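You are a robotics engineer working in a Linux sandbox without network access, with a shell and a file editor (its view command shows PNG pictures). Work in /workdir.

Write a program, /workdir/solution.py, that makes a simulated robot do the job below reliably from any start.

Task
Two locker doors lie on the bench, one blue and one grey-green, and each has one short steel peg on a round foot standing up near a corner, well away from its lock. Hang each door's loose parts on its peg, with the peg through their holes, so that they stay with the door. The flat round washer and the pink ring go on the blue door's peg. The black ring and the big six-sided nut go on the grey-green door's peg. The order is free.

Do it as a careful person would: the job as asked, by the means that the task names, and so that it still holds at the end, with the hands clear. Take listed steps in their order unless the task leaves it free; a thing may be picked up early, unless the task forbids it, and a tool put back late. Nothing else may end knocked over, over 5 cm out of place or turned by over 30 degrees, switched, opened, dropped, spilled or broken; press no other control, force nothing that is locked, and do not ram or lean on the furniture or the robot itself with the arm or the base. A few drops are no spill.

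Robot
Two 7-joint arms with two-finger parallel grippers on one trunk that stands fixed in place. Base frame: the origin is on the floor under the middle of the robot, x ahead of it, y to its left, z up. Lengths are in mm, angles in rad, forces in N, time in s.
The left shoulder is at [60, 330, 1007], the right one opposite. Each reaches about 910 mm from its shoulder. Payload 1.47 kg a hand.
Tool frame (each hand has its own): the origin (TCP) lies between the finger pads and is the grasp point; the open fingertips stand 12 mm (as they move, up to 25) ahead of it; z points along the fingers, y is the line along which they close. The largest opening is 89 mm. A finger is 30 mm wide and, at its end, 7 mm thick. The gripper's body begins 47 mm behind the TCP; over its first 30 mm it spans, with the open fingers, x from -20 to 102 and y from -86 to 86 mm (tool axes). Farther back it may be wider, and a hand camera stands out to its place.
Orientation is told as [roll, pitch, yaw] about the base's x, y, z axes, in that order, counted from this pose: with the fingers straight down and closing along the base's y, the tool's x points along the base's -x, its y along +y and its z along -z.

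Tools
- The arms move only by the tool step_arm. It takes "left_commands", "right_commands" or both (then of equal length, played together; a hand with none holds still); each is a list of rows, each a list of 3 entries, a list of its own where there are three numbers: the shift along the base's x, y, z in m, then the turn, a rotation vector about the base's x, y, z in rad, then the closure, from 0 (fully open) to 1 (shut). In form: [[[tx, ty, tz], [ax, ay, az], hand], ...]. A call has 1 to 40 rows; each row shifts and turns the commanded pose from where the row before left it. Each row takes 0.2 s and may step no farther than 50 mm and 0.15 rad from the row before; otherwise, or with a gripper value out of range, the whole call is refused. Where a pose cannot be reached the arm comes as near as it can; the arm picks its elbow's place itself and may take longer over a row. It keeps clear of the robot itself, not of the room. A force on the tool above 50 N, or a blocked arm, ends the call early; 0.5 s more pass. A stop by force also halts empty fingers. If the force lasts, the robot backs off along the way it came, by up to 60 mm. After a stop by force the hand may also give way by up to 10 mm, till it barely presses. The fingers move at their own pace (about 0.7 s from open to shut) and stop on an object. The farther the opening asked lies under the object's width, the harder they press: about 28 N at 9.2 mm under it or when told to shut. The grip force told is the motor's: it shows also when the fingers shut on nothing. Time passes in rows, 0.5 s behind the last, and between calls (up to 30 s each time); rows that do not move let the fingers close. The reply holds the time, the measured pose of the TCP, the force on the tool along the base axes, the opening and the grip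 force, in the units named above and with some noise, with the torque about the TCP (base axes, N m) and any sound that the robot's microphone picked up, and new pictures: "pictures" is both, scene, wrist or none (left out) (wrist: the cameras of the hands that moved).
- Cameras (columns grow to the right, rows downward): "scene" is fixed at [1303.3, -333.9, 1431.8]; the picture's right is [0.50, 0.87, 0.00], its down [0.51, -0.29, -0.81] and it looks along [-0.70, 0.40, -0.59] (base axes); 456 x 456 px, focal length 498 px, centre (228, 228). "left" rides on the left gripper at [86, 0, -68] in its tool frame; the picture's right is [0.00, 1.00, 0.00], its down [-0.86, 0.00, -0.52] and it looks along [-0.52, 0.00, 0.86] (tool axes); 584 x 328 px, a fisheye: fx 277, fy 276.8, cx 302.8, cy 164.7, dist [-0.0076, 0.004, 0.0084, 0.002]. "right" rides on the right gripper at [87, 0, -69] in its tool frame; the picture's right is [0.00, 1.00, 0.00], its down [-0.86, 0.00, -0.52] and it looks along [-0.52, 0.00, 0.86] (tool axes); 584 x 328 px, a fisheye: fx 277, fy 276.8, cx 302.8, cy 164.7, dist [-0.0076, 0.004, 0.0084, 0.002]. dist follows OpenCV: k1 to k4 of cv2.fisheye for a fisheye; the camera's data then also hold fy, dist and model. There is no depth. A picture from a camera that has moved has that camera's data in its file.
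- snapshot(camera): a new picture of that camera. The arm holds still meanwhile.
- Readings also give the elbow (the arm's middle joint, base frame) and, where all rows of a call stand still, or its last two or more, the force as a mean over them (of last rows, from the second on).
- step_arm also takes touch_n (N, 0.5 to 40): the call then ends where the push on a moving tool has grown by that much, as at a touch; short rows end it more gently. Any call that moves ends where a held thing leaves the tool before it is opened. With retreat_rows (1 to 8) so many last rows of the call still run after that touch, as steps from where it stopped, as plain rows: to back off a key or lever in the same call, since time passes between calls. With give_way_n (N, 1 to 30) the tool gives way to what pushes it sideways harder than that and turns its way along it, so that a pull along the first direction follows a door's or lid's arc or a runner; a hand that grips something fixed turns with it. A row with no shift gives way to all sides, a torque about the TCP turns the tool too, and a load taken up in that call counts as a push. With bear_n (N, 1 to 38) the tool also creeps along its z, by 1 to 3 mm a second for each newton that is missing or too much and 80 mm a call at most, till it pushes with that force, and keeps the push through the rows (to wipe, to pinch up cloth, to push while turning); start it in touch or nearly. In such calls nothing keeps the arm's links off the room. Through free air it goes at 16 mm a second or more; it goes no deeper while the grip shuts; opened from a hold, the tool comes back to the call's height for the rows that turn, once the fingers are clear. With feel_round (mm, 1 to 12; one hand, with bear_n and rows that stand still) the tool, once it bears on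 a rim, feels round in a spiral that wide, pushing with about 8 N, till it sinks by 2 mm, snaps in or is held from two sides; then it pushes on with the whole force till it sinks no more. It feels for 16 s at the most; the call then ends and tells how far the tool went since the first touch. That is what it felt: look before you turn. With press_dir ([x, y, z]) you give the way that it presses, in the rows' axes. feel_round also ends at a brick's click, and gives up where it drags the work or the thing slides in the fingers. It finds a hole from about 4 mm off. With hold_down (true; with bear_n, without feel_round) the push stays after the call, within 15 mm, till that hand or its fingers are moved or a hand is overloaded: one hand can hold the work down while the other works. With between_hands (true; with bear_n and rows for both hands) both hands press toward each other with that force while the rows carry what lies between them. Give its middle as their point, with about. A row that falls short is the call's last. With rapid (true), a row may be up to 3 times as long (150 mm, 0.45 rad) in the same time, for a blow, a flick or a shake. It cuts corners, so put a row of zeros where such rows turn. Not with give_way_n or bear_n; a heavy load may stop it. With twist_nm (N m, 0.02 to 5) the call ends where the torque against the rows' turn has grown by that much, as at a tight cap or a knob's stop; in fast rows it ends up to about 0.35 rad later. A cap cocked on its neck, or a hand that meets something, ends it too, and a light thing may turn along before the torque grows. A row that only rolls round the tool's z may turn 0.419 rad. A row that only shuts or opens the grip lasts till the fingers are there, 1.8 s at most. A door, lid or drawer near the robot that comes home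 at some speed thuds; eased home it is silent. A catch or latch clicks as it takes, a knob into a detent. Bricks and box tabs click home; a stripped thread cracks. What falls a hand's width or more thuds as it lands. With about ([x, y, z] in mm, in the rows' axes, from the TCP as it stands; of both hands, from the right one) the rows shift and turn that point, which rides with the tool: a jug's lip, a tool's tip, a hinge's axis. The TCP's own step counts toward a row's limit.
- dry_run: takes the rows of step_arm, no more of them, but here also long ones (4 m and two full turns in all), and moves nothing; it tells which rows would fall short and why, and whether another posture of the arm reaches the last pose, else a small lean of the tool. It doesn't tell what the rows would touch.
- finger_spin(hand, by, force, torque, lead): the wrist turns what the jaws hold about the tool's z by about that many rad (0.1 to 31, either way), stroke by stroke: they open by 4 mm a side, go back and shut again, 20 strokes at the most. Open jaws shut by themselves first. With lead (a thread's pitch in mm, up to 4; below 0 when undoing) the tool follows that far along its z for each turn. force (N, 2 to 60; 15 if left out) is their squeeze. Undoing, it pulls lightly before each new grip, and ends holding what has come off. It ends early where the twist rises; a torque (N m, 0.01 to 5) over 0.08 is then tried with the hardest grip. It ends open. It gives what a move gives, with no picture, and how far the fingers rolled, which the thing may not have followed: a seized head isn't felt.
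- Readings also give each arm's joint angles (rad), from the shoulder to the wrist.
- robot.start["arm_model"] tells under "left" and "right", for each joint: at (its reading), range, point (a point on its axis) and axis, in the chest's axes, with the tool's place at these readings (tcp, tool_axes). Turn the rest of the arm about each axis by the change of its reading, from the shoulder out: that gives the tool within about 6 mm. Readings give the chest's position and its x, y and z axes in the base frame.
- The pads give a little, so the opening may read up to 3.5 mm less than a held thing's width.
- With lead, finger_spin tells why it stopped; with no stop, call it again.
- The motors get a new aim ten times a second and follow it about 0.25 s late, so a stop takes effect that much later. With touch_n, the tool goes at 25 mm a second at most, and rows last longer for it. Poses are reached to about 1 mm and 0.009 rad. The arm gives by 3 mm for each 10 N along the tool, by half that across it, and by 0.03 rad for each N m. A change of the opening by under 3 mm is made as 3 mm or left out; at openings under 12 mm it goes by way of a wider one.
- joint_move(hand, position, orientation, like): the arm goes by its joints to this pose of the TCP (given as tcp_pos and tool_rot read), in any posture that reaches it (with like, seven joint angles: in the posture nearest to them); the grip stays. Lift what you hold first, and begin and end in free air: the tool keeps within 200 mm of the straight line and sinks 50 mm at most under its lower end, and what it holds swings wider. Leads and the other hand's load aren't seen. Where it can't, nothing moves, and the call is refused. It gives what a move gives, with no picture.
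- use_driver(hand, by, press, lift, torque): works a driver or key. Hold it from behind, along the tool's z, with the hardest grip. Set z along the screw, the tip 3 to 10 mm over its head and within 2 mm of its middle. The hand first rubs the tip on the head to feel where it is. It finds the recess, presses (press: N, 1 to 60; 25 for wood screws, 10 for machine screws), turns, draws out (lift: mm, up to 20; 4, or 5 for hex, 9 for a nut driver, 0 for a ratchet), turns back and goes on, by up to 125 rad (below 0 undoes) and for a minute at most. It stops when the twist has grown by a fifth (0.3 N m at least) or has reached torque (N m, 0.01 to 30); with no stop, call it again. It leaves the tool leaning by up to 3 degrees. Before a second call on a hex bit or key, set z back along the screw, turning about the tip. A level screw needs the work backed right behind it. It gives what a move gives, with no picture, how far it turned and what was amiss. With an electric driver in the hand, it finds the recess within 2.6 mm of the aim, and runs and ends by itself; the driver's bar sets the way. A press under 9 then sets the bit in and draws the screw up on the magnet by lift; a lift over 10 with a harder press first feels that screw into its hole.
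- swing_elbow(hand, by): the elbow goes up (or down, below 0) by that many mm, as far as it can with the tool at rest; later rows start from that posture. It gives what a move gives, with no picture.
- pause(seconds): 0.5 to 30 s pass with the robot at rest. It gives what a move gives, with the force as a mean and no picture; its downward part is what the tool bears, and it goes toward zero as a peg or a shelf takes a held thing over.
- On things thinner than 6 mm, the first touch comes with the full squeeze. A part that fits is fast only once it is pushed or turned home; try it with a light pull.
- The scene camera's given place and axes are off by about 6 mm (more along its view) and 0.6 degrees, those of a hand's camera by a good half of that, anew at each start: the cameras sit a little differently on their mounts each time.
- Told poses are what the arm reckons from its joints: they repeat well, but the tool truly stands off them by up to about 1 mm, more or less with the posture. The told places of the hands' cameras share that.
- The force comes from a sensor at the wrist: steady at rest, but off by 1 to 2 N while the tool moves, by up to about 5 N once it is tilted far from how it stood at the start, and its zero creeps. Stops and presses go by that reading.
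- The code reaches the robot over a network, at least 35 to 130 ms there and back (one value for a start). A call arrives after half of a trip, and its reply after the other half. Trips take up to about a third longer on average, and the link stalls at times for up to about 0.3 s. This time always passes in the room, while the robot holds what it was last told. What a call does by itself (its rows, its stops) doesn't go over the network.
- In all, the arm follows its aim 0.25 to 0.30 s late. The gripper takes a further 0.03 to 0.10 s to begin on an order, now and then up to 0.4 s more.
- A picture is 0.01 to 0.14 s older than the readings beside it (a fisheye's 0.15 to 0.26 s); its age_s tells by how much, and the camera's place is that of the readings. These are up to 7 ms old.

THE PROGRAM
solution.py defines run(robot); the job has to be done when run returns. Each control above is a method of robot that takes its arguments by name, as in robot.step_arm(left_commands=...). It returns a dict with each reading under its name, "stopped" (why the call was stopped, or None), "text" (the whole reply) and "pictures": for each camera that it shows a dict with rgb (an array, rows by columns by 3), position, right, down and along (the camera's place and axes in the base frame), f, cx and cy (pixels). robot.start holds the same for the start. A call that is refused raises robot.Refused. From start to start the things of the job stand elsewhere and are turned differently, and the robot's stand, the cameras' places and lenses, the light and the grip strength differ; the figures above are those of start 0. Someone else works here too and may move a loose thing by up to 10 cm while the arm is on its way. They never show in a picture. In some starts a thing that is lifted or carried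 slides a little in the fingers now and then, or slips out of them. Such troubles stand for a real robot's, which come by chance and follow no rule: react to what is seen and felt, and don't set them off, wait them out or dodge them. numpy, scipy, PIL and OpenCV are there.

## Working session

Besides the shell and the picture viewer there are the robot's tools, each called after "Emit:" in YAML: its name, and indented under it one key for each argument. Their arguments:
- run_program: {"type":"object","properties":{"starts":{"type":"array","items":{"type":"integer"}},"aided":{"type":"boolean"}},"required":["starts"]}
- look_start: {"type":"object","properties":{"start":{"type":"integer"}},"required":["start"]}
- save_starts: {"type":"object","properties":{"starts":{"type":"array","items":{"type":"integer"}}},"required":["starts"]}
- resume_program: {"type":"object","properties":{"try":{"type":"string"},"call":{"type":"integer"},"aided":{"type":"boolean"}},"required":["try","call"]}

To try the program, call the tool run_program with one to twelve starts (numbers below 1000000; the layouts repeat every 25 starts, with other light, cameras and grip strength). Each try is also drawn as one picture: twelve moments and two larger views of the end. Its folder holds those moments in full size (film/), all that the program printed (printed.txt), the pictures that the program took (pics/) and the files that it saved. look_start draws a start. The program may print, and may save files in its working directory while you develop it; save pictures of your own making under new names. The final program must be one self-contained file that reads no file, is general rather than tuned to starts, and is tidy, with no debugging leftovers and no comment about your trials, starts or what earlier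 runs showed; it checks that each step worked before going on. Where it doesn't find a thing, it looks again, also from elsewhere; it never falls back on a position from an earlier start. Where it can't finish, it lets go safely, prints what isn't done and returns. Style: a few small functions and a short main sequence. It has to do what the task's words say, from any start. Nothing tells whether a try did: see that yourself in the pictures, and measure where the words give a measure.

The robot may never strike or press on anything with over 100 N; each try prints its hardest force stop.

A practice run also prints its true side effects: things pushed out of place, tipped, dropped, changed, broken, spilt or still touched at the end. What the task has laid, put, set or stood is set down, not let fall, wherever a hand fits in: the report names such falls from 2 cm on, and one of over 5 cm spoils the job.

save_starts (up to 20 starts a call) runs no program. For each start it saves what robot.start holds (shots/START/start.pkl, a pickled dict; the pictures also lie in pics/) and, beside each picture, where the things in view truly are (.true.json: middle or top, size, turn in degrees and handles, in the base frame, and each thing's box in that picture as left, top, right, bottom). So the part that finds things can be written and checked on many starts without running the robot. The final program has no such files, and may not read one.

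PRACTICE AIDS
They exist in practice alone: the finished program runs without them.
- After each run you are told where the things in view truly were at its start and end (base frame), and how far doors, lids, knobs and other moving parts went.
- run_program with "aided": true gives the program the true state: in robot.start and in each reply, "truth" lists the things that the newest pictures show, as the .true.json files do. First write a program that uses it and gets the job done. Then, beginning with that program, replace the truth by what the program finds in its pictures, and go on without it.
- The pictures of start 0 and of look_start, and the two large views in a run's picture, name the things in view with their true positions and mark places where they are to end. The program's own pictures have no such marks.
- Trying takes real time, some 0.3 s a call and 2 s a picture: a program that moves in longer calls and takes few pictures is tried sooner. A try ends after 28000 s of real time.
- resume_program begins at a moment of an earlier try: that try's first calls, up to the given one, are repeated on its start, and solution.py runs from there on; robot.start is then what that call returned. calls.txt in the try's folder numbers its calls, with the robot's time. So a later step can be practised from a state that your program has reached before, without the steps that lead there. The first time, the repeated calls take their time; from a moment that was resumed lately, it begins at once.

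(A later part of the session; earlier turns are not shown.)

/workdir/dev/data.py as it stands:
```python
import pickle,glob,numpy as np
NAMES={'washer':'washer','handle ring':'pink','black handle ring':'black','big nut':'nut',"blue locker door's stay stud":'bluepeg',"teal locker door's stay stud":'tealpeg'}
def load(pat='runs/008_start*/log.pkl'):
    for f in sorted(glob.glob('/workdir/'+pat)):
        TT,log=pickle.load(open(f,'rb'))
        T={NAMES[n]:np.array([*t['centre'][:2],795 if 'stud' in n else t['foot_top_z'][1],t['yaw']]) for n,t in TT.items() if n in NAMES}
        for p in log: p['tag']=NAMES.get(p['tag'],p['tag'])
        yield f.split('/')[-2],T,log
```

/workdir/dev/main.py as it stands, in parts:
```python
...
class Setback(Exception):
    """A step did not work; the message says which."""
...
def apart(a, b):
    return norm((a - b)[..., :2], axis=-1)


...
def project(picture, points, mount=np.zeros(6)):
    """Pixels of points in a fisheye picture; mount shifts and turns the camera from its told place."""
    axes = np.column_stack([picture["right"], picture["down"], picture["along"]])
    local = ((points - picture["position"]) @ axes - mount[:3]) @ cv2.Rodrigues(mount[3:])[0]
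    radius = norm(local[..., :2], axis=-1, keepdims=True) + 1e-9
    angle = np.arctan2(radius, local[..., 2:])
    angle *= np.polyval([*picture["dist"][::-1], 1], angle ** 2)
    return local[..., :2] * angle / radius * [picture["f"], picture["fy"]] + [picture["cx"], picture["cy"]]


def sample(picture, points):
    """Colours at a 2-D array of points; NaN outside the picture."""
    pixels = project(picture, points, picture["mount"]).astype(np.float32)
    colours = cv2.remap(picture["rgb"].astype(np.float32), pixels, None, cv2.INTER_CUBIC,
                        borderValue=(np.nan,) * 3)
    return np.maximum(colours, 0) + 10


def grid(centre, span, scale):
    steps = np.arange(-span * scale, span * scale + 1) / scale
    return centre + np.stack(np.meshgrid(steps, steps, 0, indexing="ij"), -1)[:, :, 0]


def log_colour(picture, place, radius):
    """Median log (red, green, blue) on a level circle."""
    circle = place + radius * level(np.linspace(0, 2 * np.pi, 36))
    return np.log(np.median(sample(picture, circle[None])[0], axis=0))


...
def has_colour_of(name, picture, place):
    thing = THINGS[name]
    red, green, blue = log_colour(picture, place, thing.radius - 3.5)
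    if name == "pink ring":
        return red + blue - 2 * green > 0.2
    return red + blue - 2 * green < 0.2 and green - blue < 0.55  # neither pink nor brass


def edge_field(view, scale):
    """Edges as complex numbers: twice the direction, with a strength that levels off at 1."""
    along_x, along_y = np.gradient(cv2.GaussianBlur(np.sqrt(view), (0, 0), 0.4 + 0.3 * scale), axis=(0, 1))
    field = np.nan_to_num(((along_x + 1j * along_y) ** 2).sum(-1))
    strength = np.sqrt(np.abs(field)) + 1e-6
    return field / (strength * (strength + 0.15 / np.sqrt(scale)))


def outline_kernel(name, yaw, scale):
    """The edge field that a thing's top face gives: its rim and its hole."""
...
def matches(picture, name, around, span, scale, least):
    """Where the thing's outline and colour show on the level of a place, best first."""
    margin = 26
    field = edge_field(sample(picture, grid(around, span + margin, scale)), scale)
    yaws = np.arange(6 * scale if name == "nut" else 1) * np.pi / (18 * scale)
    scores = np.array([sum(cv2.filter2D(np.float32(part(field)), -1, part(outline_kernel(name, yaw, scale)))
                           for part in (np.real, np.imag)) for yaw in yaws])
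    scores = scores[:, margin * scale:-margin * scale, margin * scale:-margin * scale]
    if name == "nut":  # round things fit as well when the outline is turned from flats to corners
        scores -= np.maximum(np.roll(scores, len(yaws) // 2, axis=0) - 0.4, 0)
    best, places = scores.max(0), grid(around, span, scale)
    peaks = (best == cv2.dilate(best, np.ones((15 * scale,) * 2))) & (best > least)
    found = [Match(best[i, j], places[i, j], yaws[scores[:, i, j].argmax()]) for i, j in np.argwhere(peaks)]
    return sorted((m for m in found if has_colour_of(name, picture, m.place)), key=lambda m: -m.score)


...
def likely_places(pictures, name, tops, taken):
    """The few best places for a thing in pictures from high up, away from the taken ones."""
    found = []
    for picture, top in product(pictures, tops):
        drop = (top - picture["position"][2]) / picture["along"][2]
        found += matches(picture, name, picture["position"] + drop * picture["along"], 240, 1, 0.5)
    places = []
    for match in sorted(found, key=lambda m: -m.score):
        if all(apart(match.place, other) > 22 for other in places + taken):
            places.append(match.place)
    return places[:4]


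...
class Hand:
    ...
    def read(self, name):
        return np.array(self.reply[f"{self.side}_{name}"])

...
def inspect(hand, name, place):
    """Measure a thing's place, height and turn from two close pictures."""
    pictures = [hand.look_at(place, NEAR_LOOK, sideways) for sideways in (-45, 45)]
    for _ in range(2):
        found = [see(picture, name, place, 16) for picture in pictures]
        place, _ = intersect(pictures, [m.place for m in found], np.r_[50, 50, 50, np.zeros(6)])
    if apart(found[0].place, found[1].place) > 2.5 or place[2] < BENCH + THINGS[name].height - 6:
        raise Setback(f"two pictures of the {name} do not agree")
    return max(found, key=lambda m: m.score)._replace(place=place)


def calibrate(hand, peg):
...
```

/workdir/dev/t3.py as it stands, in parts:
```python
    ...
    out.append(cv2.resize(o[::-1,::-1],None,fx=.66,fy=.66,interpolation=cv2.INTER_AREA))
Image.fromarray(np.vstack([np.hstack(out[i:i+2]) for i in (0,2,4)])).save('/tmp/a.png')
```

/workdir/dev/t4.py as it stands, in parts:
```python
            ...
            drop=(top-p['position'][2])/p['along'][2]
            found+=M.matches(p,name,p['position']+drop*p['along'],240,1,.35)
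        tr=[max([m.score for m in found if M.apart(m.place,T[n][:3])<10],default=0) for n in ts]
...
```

```bash
cd /workdir && cat > dev/t5.py <<'E'
import sys,time; sys.path.insert(0,'dev')
import main as M, numpy as np, cv2
from data import load
from PIL import Image
np.set_printoptions(precision=2,suppress=True,linewidth=200)
def raw(p,c,scale,span=6):
    f=M.edge_field(M.sample(p,M.grid(c,span+26,scale)),scale)
    yaws=np.arange(6*scale)*np.pi/(18*scale)
    S=np.array([sum(cv2.filter2D(np.float32(q(f)),-1,q(M.outline_kernel('nut',y,scale))) for q in(np.real,np.imag)) for y in yaws])[:,26*scale:-26*scale,26*scale:-26*scale]
    k,i,j=np.unravel_index(S.argmax(),S.shape); return f'{S[k,i,j]:.2f}/{S[(k+len(yaws)//2)%len(yaws),i,j]:.2f}'
T_=[]
for f,T,L in load():
    L=[dict(p,mount=np.zeros(6)) for p in L]; V=[p for p in L if p['tag']=='survey']
    hub=T['bluepeg'][:3]+[140,-130,0]; row=[]
    for p in V:
        for m in M.matches(p,'peg',hub,25,1,.6):
            c=M.log_colour(p,m.place,9.5); print(f[4:],'hub',round(m.score,2),m.place-hub,round(c[1]-c[2],2),np.exp(c))
        if M.apart(p['position'],hub)<260: row.append(np.nan_to_num(M.sample(p,M.grid(hub,30,3)))[::-1,::-1])
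    T_.append(np.hstack((row+[row[0]*0]*4)[:4]))
    print('   peg g-b',[round(float(np.diff(M.log_colour(p,T[n][:3],9.5))[1]*-1),2) for n in('bluepeg','tealpeg','nut','washer','black') for p in sorted(V,key=lambda p:M.apart(p['position'],T[n][:3]))[:1]])
    print('   far',[(n,raw(min(V,key=lambda p:M.apart(p['position'],T[n][:3])),T[n][:3],1)) for n in T])
    print('   close',[(p['tag'][:3],raw(p,T[p['tag']][:3],4)) for p in L if p['tag']!='survey'][3:10])
Image.fromarray(np.clip(np.hstack([np.vstack(T_[:3]),np.vstack(T_[3:])]),0,255).astype(np.uint8)).save('/tmp/a.png')
E
python3 dev/t5.py
```

```text
start1 hub 0.81 [3. 1. 0.] 0.54 [231.77 203.78 118.88]
start1 hub 0.81 [  0. -12.   0.] 0.47 [124.06 105.44  65.97]
   peg g-b [-0.0, 0.02, 0.09, 0.07, 0.17]
   far [('washer', '0.48/0.44'), ('bluepeg', '0.69/0.65'), ('pink', '0.65/0.65'), ('black', '0.55/0.53'), ('tealpeg', '0.61/0.59'), ('nut', '0.84/0.49')]
   close [('tea', '0.50/0.49'), ('tea', '0.46/0.41'), ('nut', '0.93/0.51'), ('bla', '0.62/0.60'), ('pin', '0.57/0.54'), ('blu', '0.55/0.51'), ('blu', '0.46/0.40')]
start3 hub 0.63 [ 6. 10.  0.] 0.51 [100.04  84.92  51.1 ]
start3 hub 0.77 [5. 2. 0.] 0.55 [123.21 104.62  60.63]
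start3 hub 0.71 [-2.  7.  0.] 0.48 [120.92 105.04  65.12]
start3 hub 0.66 [  8. -12.   0.] 0.35 [122.03 107.98  76.02]
start3 hub 0.66 [ -3. -11.   0.] 0.24 [187.38 178.33 140.  ]
   peg g-b [-0.02, 0.0, 0.04, 0.05, 0.18]
   far [('washer', '0.52/0.46'), ('bluepeg', '0.71/0.71'), ('pink', '0.60/0.59'), ('black', '0.54/0.44'), ('tealpeg', '0.69/0.65'), ('nut', '0.20/0.05')]
   close [('tea', '0.53/0.52'), ('tea', '0.57/0.49'), ('nut', '0.87/0.46'), ('bla', '0.47/0.41'), ('pin', '0.54/0.53'), ('blu', '0.62/0.60'), ('blu', '0.52/0.50')]
start4 hub 0.71 [-5.  0.  0.] 0.46 [261.67 237.28 149.79]
start4 hub 0.7 [  1. -13.   0.] 0.3 [144.63 129.63  96.07]
   peg g-b [-0.04, 0.02, 0.03, 0.08, 0.24]
   far [('washer', '0.50/0.45'), ('bluepeg', '0.68/0.66'), ('pink', '0.63/0.57'), ('black', '0.56/0.51'), ('tealpeg', '0.68/0.67'), ('nut', '0.78/0.49')]
   close [('tea', '0.52/0.46'), ('tea', '0.54/0.52'), ('nut', '0.77/0.45'), ('bla', '0.58/0.53'), ('pin', '0.57/0.53'), ('blu', '0.61/0.58'), ('blu', '0.53/0.49')]
start5 hub 0.7 [8. 6. 0.] 0.53 [118.37  98.72  58.33]
start5 hub 0.72 [0. 4. 0.] 0.45 [173.93 150.31  96.26]
start5 hub 0.68 [ 0. 11.  0.] 0.49 [123.3 103.9  63.9]
start5 hub 0.63 [  4. -15.   0.] 0.38 [119.18 103.08  70.27]
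start5 hub 0.8 [ 4. -3.  0.] 0.49 [155.86 134.47  82.25]
start5 hub 0.6 [ -6. -18.   0.] 0.29 [202.61 187.75 140.2 ]
   peg g-b [-0.02, -0.0, 0.08, 0.08, 0.15]
   far [('washer', '0.46/0.38'), ('bluepeg', '0.74/0.70'), ('pink', '0.65/0.63'), ('black', '0.47/0.42'), ('tealpeg', '0.64/0.64'), ('nut', '0.86/0.56')]
   close [('tea', '0.59/0.53'), ('tea', '0.40/0.36'), ('nut', '0.90/0.47'), ('bla', '0.56/0.50'), ('pin', '0.57/0.53'), ('blu', '0.54/0.49'), ('blu', '0.45/0.41')]
start8 hub 0.74 [ 9. 11.  0.] 0.51 [116.54  97.41  58.63]
start8 hub 0.68 [-5. 20.  0.] 0.47 [113.65  98.81  61.85]
start8 hub 0.8 [ 1. -3.  0.] 0.5 [149.13 126.58  76.6 ]
   peg g-b [-0.0, 0.01, 0.0, 0.05, 0.16]
   far [('washer', '0.49/0.44'), ('bluepeg', '0.64/0.62'), ('pink', '0.59/0.58'), ('black', '0.56/0.53'), ('tealpeg', '0.66/0.62'), ('nut', '0.82/0.56')]
   close [('tea', '0.48/0.40'), ('tea', '0.45/0.39'), ('nut', '0.90/0.50'), ('bla', '0.49/0.44'), ('pin', '0.61/0.53'), ('blu', '0.60/0.55'), ('blu', '0.50/0.46')]
start9 hub 0.66 [-4.  7.  0.] 0.49 [116.83  99.06  60.92]
   peg g-b [-0.0, 0.01, 0.05, 0.13, 0.19]
   far [('washer', '0.44/0.38'), ('bluepeg', '0.69/0.63'), ('pink', '0.59/0.57'), ('black', '0.65/0.61'), ('tealpeg', '0.68/0.62'), ('nut', '0.84/0.53')]
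   close [('tea', '0.58/0.54'), ('tea', '0.61/0.57'), ('nut', '0.88/0.52'), ('bla', '0.50/0.47'), ('pin', '0.54/0.50'), ('blu', '0.60/0.54'), ('blu', '0.53/0.49')]
```

View /tmp/a.png

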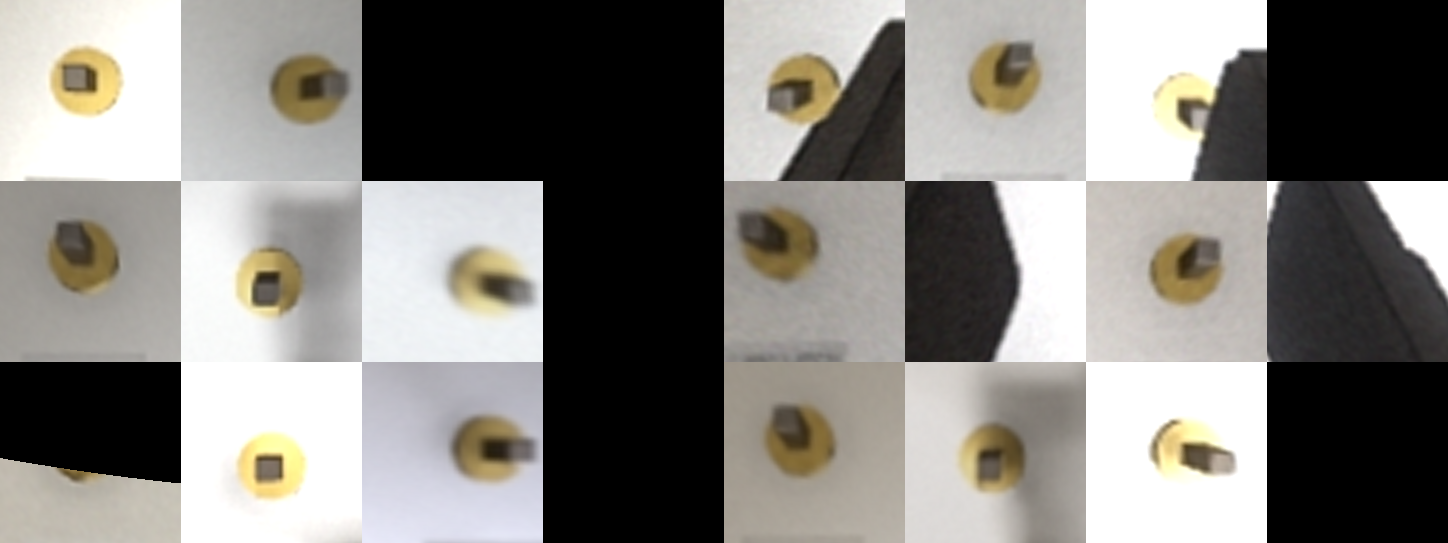

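```bash
cd /workdir && python3 - <<'E'
s=open('dev/main.py').read()
s=s.replace('''    if name == "pink ring":
        return red + blue - 2 * green > 0.2
    return red + blue - 2 * green < 0.2 and green - blue < 0.55  # neither pink nor brass
''','''    pink, brass = red + blue - 2 * green > 0.2, green - blue > 0.25
    return {"pink ring": pink, "black ring": not pink}.get(name, not (pink or brass))
''')
s=s.replace('''        scores -= np.maximum(np.roll(scores, len(yaws) // 2, axis=0) - 0.4, 0)
''','''        scores = np.minimum(scores, 2.5 * (scores - np.roll(scores, len(yaws) // 2, axis=0)))
''')
s=s.replace('''    return sorted((m for m in found if has_colour_of(name, picture, m.place)), key=lambda m: -m.score)
''','''    return sorted(found, key=lambda m: -m.score)
''')
s=s.replace("Where the thing's outline and colour show on","Where the thing's outline shows on")
s=s.replace('''        found += matches(picture, name, picture["position"] + drop * picture["along"], 240, 1, 0.5)
''','''        found += [m for m in matches(picture, name, picture["position"] + drop * picture["along"], 240, 1, 0.5)
                  if has_colour_of(name, picture, m.place)]
''')
s=s.replace('''        raise Setback(f"two pictures of the {name} do not agree")
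''','''        raise Setback(f"two pictures of the {name} do not agree")
    if not any(has_colour_of(name, picture, place) for picture in pictures):
        raise Setback(f"what looks like the {name} has another colour")
''')
open('dev/main.py','w').write(s)
s=open('dev/t4.py').read()
s=s.replace("found+=M.matches(p,name,p['position']+drop*p['along'],240,1,.35)","found+=[m for m in M.matches(p,name,p['position']+drop*p['along'],240,1,.35) if M.has_colour_of(name,p,m.place)]")
open('dev/t4.py','w').write(s)
E
python3 dev/t4.py
cat > dev/hook.py <<'E'


# ======== development logging (not part of the final program) ========
import pickle as _pk, traceback as _tb
_LOG=[]; _PICS=[]; _T={}
_N={'washer':'washer','handle ring':'pink ring','black handle ring':'black ring','big nut':'nut',"blue locker door's stay stud":'bluepeg',"teal locker door's stay stud":'tealpeg'}
def _l(*a): _LOG.append(' '.join(str(np.round(x,2).tolist()) if isinstance(x,(np.ndarray,float,np.floating)) else str(x) for x in a))
_play=Hand.play
def _hplay(s,*a,**k):
    _play(s,*a,**k); r=s.reply
    for t in r.get('truth') or []:
        if t['name'] in _N: _T[_N[t['name']]]=t
    _l(f"  {r['time_s']:6.1f} {s.side[0]} tcp",s.tcp,'rot',s.read('tool_rot'),'gap',s.read('finger_gap'),'F',s.read('ft_force'),'q',np.round(s.read('joint angles'),1),('STOP '+r['stopped'][:110]) if r['stopped'] else '', 'PIC%d'%len(_PICS) if 'pictures' in k else '')
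Hand.play=_hplay
_look=Hand.look
def _hlook(s):
    p=_look(s); p['n']=len(_PICS); p['truth']={_N[t['name']]:t for t in s.reply.get('truth') or [] if t['name'] in _N}; p['tcp']=s.tcp; p['axes']=s.axes; p['gap']=s.read('finger_gap'); _PICS.append(p); return p
Hand.look=_hlook
_see=see
def see(picture,name,around,*a,**k):
    try: m=_see(picture,name,around,*a,**k)
    except Setback:
        _l('    see',picture['n'],name,'FAILED around',around,picture['truth'].get(name,{}).get('centre','')); picture.setdefault('fits',[]).append((name,around,None)); raise
    picture.setdefault('fits',[]).append((name,around,m._asdict()))
    ts=[t for n,t in picture['truth'].items() if n==name or name=='peg' and n.endswith('peg')]
    e=''
    if ts:
        t=min(ts,key=lambda t:apart(np.array(t['centre']),m.place)); e=f"ERR {np.round(m.place-[*t['centre'][:2],795 if name=='peg' else t['foot_top_z'][1]],1).tolist()} tilt {t['tilt']}"
    _l('    see',picture['n'],name,round(float(m.score),2),m.place,'d',m.place-around,e); return m
def _wrap(n):
    f=globals()[n]
    def g(*a,**k):
        _l(n.upper(),*[x for x in a if isinstance(x,str) or isinstance(x,np.ndarray) and x.size<6])
        try: r=f(*a,**k)
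        except Setback as e: _l(n.upper(),'SETBACK',e); raise
        _l(n.upper(),'->',r if not isinstance(r,list) else [np.round(x).tolist() for x in r]); return r
    globals()[n]=g
for _n in ('likely_places','inspect','calibrate','plan_grasp','drag','pick','hang'): _wrap(_n)
_run=run; _print=print
def print(*a):
    _l('PRINT',*a)
    if ' is on the ' not in a[0]: _print(*a)
def run(robot):
    try: _run(robot)
    except Exception: _print(_tb.format_exc()[-900:])
    open('log.txt','w').write('\n'.join(_LOG)); _pk.dump(_PICS,open('log.pkl','wb'))
E
cat dev/main.py dev/hook.py > solution.py
```

```text
start1 | pink [0.83] F 0.00 (0, 0) | blac [0.82] F 0.50 washer | wash [0.92] F 0.63 nut | nut [0.85] F 0.47 pink | peg [0.91 0.93] F 0.49 (107, -203) 2.8
    close teal 0.91/0.32 teal 0.59/0.34 teal 0.82/0.42 teal 0.92/0.36 teal 0.86/0.29 nut 0.93/0.00 blac 0.77/0.30 pink 0.80/0.34 blue 0.91/0.31 blue 0.91/0.32 blue 0.87/0.31 blue 0.90/0.39 blue 0.82/0.22 wash 0.90/0.38
start3 | pink [0.84] F 0.00 (0, 0) | blac [0.78] F 0.51 washer | wash [0.9] F 0.59 bluepeg | nut [0] F 0.45 black | peg [0.92 0.86] F 0.66 (137, -140) 2.8
    close teal 0.91/0.33 teal 0.66/0.36 teal 0.79/0.37 teal 0.91/0.39 teal 0.88/0.27 nut 0.87/0.00 blac 0.77/0.32 pink 0.85/0.35 blue 0.91/0.31 blue 0.87/0.32 blue 0.84/0.28 blue 0.91/0.33 blue 0.88/0.25 wash 0.90/0.38
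start4 | pink [0.87] F 0.00 (0, 0) | blac [0.82] F 0.54 washer | wash [0.89] F 0.55 black | nut [0.71] F 0.45 (-30, -398) | peg [0.9 0.9] F 0.56 (-28, -625) 2.7
    close teal 0.91/0.33 teal 0.69/0.33 teal 0.71/0.34 teal 0.91/0.36 teal 0.89/0.30 nut 0.77/0.00 blac 0.82/0.29 pink 0.90/0.38 blue 0.91/0.31 blue 0.86/0.32 blue 0.79/0.36 blue 0.89/0.32 blue 0.90/0.24 wash 0.90/0.28
start5 | pink [0.85] F 0.00 (0, 0) | blac [0.8] F 0.49 washer | wash [0.87] F 0.57 black | nut [0.77] F 0.51 (32, -751) | peg [0.92 0.9 ] F 0.51 (35, -518) 2.8
    close teal 0.88/0.32 teal 0.69/0.36 teal 0.77/0.39 teal 0.92/0.34 teal 0.74/0.23 nut 0.90/0.00 blac 0.85/0.37 pink 0.86/0.32 blue 0.90/0.30 blue 0.92/0.30 blue 0.84/0.28 blue 0.89/0.33 blue 0.85/0.21 wash 0.90/0.41
start8 | pink [0.82] F 0.00 (0, 0) | blac [0.81] F 0.47 nut | wash [0.92] F 0.63 nut | nut [0.64] F 0.44 (53, 73) | peg [0.87 0.88] F 0.53 (236, -439) 2.6
    close teal 0.89/0.32 teal 0.55/0.34 teal 0.77/0.44 teal 0.89/0.32 teal 0.79/0.28 nut 0.90/0.00 blac 0.69/0.34 pink 0.75/0.38 blue 0.92/0.33 blue 0.92/0.31 blue 0.87/0.32 blue 0.87/0.43 blue 0.85/0.22 wash 0.93/0.39
start9 | pink [0.82] F 0.00 (0, 0) | blac [0.83] F 0.52 washer | wash [0.92] F 0.70 nut | nut [0.78] F 0.47 (-189, -707) | peg [0.9  0.81] F 0.56 (-188, -708) 2.6
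    close teal 0.91/0.38 teal 0.71/0.46 teal 0.82/0.40 teal 0.89/0.38 teal 0.87/0.28 nut 0.88/0.00 blac 0.80/0.38 pink 0.83/0.37 blue 0.90/0.31 blue 0.88/0.33 blue 0.84/0.32 blue 0.91/0.36 blue 0.78/0.26 wash 0.92/0.32
```

Emit:
run_program:
  starts: [0]
  aided: true

```text
start 0: the program ran to its end; ended at 617 s after 353 calls; force stops 0; side effects: none; picture: runs/009_start0/film.png
truly, at the start (base frame, mm): washer middle [722.0, 383.0, 781.0], turned 85.0 degrees; blue locker door's stay stud middle [754.0, 145.0, 796.0], turned -90.0 degrees; handle ring middle [624.0, 8.0, 786.0], turned -152.0 degrees; black handle ring middle [850.0, -165.0, 786.0], turned -94.0 degrees; teal locker door's stay stud middle [754.0, -325.0, 796.0], turned -90.0 degrees; big nut middle [692.0, -120.0, 786.0], turned -154.0 degrees; near latch rod of the blue locker door middle [756.0, -13.0, 793.0], slid to 0.0 (shut 0.0, open 16.0)
truly, at the end (base frame, mm): washer middle [722.0, 383.0, 781.0], turned 85.0 degrees; blue locker door's stay stud middle [754.0, 145.0, 796.0], turned -90.0 degrees; handle ring middle [624.0, 8.0, 786.0], turned -152.0 degrees; black handle ring middle [754.0, -326.0, 801.0], turned -105.0 degrees; teal locker door's stay stud middle [754.0, -325.0, 796.0], turned -90.0 degrees; big nut middle [755.0, -325.0, 813.0], turned 98.0 degrees; near latch rod of the teal locker door middle [756.0, -483.0, 793.0], slid to 0.0 (shut 0.0, open 16.0)
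truly, parts that move: near latch rod of the blue locker door slides from 0 (shut) to 16 (open) mm: 0 at the start, 0 to 0 on the way, 0 at the end; near latch rod of the teal locker door slides from 0 (shut) to 16 (open) mm: 0 at the start, 0 to 0 on the way, 0 at the end; middle bench drawer slides from 0 (shut) to 328 (open) mm: 0 at the start, 0 to 0 on the way, 0 at the end; right bench drawer slides from 0 (shut) to 328 (open) mm: 0 at the start, 0 to 0 on the way, 0 at the end; far latch rod of the teal locker door slides from 0 (shut) to 16 (open) mm: 0 at the start, 0 to 0 on the way, 0 at the end; latch spindle of the blue locker door turns from 0 (shut) to 60 (open) degrees: 0 at the start, 0 to 0 on the way, 0 at the end; far latch rod of the blue locker door slides from 0 (shut) to 16 (open) mm: -0 at the start, -0 to -0 on the way, -0 at the end; left bench drawer slides from 0 (shut) to 328 (open) mm: 0 at the start, 0 to 0 on the way, 0 at the end
Giving up: the washer was not found.
Giving up: the pink ring was not found.
Trying again: the nut is not where it was expected.
Trying again: the right hand was stopped on its way.
The washer is NOT on the blue door's peg.
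The pink ring is NOT on the blue door's peg.
```

```bash
cd /workdir && grep -v '^   *[0-9.]* [lr] tcp' runs/009_start0/log.txt | cut -c1-190 | head -70; grep -c . runs/009_start0/log.txt; grep STOP runs/009_start0/log.txt | cut -c1-300 | head -20
```

```text
LIKELY_PLACES peg
LIKELY_PLACES -> [[756.0, 141.0, 795.0], [751.0, -321.0, 795.0], [689.0, -118.0, 795.0], [732.0, 382.0, 795.0]]
LIKELY_PLACES pink ring
LIKELY_PLACES -> [[620.0, 10.0, 792.0]]
LIKELY_PLACES black ring
LIKELY_PLACES -> [[846.0, -163.0, 792.0], [729.0, 377.0, 792.0]]
LIKELY_PLACES washer
LIKELY_PLACES -> [[721.0, 381.0, 783.0], [680.0, -119.0, 783.0]]
LIKELY_PLACES nut
LIKELY_PLACES -> [[688.0, -118.0, 793.0]]
CALIBRATE [756.33, 140.97, 795.0]
    see 12 peg 0.88 [751.08, 142.72, 795.0] d [-5.25, 1.75, 0.0] ERR [-2.9, -2.3, 0.0] tilt 0
    see 13 peg 0.75 [751.83, 140.72, 795.0] d [-4.5, -0.25, 0.0] ERR [-2.2, -4.3, 0.0] tilt 0
    see 14 peg 0.88 [752.33, 140.72, 795.0] d [-4.0, -0.25, 0.0] ERR [-1.7, -4.3, 0.0] tilt 0
    see 15 peg 0.66 [753.83, 140.22, 795.0] d [-2.5, -0.75, 0.0] ERR [-0.2, -4.8, 0.0] tilt 0
    see 16 peg 0.82 [755.08, 140.47, 795.0] d [-1.25, -0.5, 0.0] ERR [1.1, -4.5, 0.0] tilt 0
CALIBRATE -> [753.9, 143.12, 794.91]
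CALIBRATE [751.09, -321.15, 795.0]
    see 17 peg 0.71 [752.34, -321.4, 795.0] d [1.25, -0.25, 0.0] ERR [-1.7, 3.6, 0.0] tilt 0
    see 18 peg 0.89 [749.84, -322.15, 795.0] d [-1.25, -1.0, 0.0] ERR [-4.2, 2.8, 0.0] tilt 0
    see 19 peg 0.9 [751.84, -322.4, 795.0] d [0.75, -1.25, 0.0] ERR [-2.2, 2.6, 0.0] tilt 0
    see 20 peg 0.91 [750.09, -323.9, 795.0] d [-1.0, -2.75, 0.0] ERR [-3.9, 1.1, 0.0] tilt 0
    see 21 peg 0.91 [750.84, -324.9, 795.0] d [-0.25, -3.75, 0.0] ERR [-3.2, 0.1, 0.0] tilt 0
CALIBRATE -> [752.98, -323.67, 795.3]
INSPECT washer [720.92, 380.66, 783.0]
    see 22 washer 0.82 [722.17, 378.91, 783.0] d [1.25, -1.75, 0.0] ERR [0.2, -4.1, 0.0] tilt 0
    see 23 washer 0.89 [721.92, 384.16, 783.0] d [1.0, 3.5, 0.0] ERR [-0.1, 1.2, 0.0] tilt 0
    see 22 washer 0.82 [719.21, 380.77, 771.29] d [0.0, -0.5, 0.0] ERR [-2.8, -2.2, -11.7] tilt 0
    see 23 washer 0.9 [719.46, 381.27, 771.29] d [0.25, 0.0, 0.0] ERR [-2.5, -1.7, -11.7] tilt 0
INSPECT SETBACK two pictures of the washer do not agree
LIKELY_PLACES washer [783.0, 803.0, 823.0]
LIKELY_PLACES -> [[722.0, 383.0, 783.0]]
INSPECT washer [722.43, 382.52, 783.0]
    see 26 washer 0.8 [722.43, 379.27, 783.0] d [0.0, -3.25, 0.0] ERR [0.4, -3.7, 0.0] tilt 0
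    see 27 washer 0.89 [722.18, 384.27, 783.0] d [-0.25, 1.75, 0.0] ERR [0.2, 1.3, 0.0] tilt 0
    see 26 washer 0.82 [719.57, 381.15, 772.01] d [0.0, -0.25, 0.0] ERR [-2.4, -1.9, -11.0] tilt 0
    see 27 washer 0.91 [719.82, 381.4, 772.01] d [0.25, 0.0, 0.0] ERR [-2.2, -1.6, -11.0] tilt 0
INSPECT SETBACK two pictures of the washer do not agree
LIKELY_PLACES washer [783.0, 803.0, 823.0]
LIKELY_PLACES -> [[721.0, 384.0, 783.0], [719.0, 356.0, 803.0], [746.0, 389.0, 823.0], [767.0, -332.0, 823.0]]
INSPECT washer [721.31, 383.94, 783.0]
    see 40 washer 0.82 [722.31, 379.44, 783.0] d [1.0, -4.5, 0.0] ERR [0.3, -3.6, 0.0] tilt 0
    see 41 washer 0.89 [722.06, 384.94, 783.0] d [0.75, 1.0, 0.0] ERR [0.1, 1.9, 0.0] tilt 0
    see 40 washer 0.83 [719.24, 381.23, 770.84] d [0.0, -0.5, 0.0] ERR [-2.8, -1.8, -12.2] tilt 0
    see 41 washer 0.91 [719.49, 381.73, 770.84] d [0.25, 0.0, 0.0] ERR [-2.5, -1.3, -12.2] tilt 0
INSPECT SETBACK two pictures of the washer do not agree
INSPECT washer [719.11, 356.06, 803.0]
    see 42 washer 0.45 [728.11, 371.31, 803.0] d [9.0, 15.25, 0.0] ERR [6.1, -11.7, 20.0] tilt 0
    see 43 washer FAILED around [719.11, 356.06, 803.0] [722.0, 383.0, 781.0]
INSPECT SETBACK the washer is not where it was expected
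INSPECT washer [745.62, 388.81, 823.0]
    see 44 washer FAILED around [745.62, 388.81, 823.0] [722.0, 383.0, 781.0]
INSPECT SETBACK the washer is not where it was expected
INSPECT washer [766.9, -331.9, 823.0]
    see 46 washer FAILED around [766.9, -331.9, 823.0] [722.0, 383.0, 781.0]
INSPECT SETBACK the washer is not where it was expected
LIKELY_PLACES washer [783.0, 803.0, 823.0]
LIKELY_PLACES -> [[718.0, 390.0, 783.0], [695.0, 401.0, 803.0], [840.0, -138.0, 823.0], [729.0, 371.0, 803.0]]
INSPECT washer [718.02, 390.02, 783.0]
    see 60 washer 0.79 [722.02, 379.52, 783.0] d [4.0, -10.5, 0.0] ERR [0.0, -3.5, 0.0] tilt 0
    see 61 washer 0.9 [721.77, 384.52, 783.0] d [3.75, -5.5, 0.0] ERR [-0.2, 1.5, 0.0] tilt 0
    see 60 washer 0.83 [719.37, 380.95, 771.8] d [0.0, -0.25, 0.0] ERR [-2.6, -2.1, -11.2] tilt 0
    see 61 washer 0.91 [719.62, 381.2, 771.8] d [0.25, 0.0, 0.0] ERR [-2.4, -1.8, -11.2] tilt 0
INSPECT SETBACK two pictures of the washer do not agree
INSPECT washer [695.14, 401.39, 803.0]
    see 62 washer FAILED around [695.14, 401.39, 803.0] [722.0, 383.0, 781.0]
INSPECT SETBACK the washer is not where it was expected
INSPECT washer [840.09, -137.68, 823.0]
    see 64 washer FAILED around [840.09, -137.68, 823.0] [722.0, 383.0, 781.0]
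INSPECT SETBACK the washer is not where it was expected
567
   469.2 r tcp [847.3, -164.7, 808.6] rot [0.0, 0.45, -2.93] gap 48.3 F [0.6, 0.6, 0.9] q [0.1, 1.2, 0.3, 0.9, -0.4, 0.7, 0.2] STOP stopped in row 40 (right hand): the force on the tool changed by as much as was asked; the commanded pose now  
   486.1 r tcp [751.9, -324.6, 824.5] rot [-0.0, 0.46, -3.12] gap 39.3 F [0.8, 0.7, 0.6] q [-0.2, 0.7, 0.2, 1.7, -0.4, 0.3, 0.2] STOP stopped in row 16 (right hand): the force on the tool changed by as much as was asked; the commanded pose now  
   515.6 r tcp [690.5, -117.2, 809.5] rot [-0.0, 0.3, 2.01] gap 33.2 F [0.4, 0.6, 1.1] q [0.4, 0.8, -0.0, 1.3, -0.3, 1.0, 1.7] STOP stopped in row 38 (right hand): the force on the tool changed by as much as was asked; the commanded pose now  
   548.7 r tcp [686.1, -217.2, 809.1] rot [0.0, 0.3, -2.48] gap 32.8 F [0.3, 0.1, 0.7] q [-0.3, 0.7, 0.5, 1.8, -0.2, 0.5, -0.4] STOP stopped in row 38 (right hand): the force on the tool changed by as much as was asked; the commanded pose now  
   554.5 r tcp [689.0, -269.7, 859.3] rot [0.0, 0.3, -2.81] gap 0.0 F [0.3, 0.2, -0.2] q [-0.3, 0.5, 0.4, 1.8, -0.2, 0.6, -0.1] STOP stopped in row 4 (right hand): the held thing left the tool; the commanded pose is now the measured one 
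   588.2 r tcp [689.7, -234.4, 809.3] rot [0.0, 0.3, -1.44] gap 32.8 F [0.1, -0.2, 0.6] q [-0.4, 0.9, 0.7, 1.4, -0.3, 1.0, -1.5] STOP stopped in row 38 (right hand): the force on the tool changed by as much as was asked; the commanded pose now  
   603.5 r tcp [755.1, -323.3, 838.4] rot [-0.0, 0.3, -3.12] gap 27.5 F [0.2, 0.4, 0.3] q [-0.1, 0.7, 0.2, 1.5, -0.2, 0.6, 0.1] STOP stopped in row 8 (right hand): the force on the tool changed by as much as was asked; the commanded pose now l 
```

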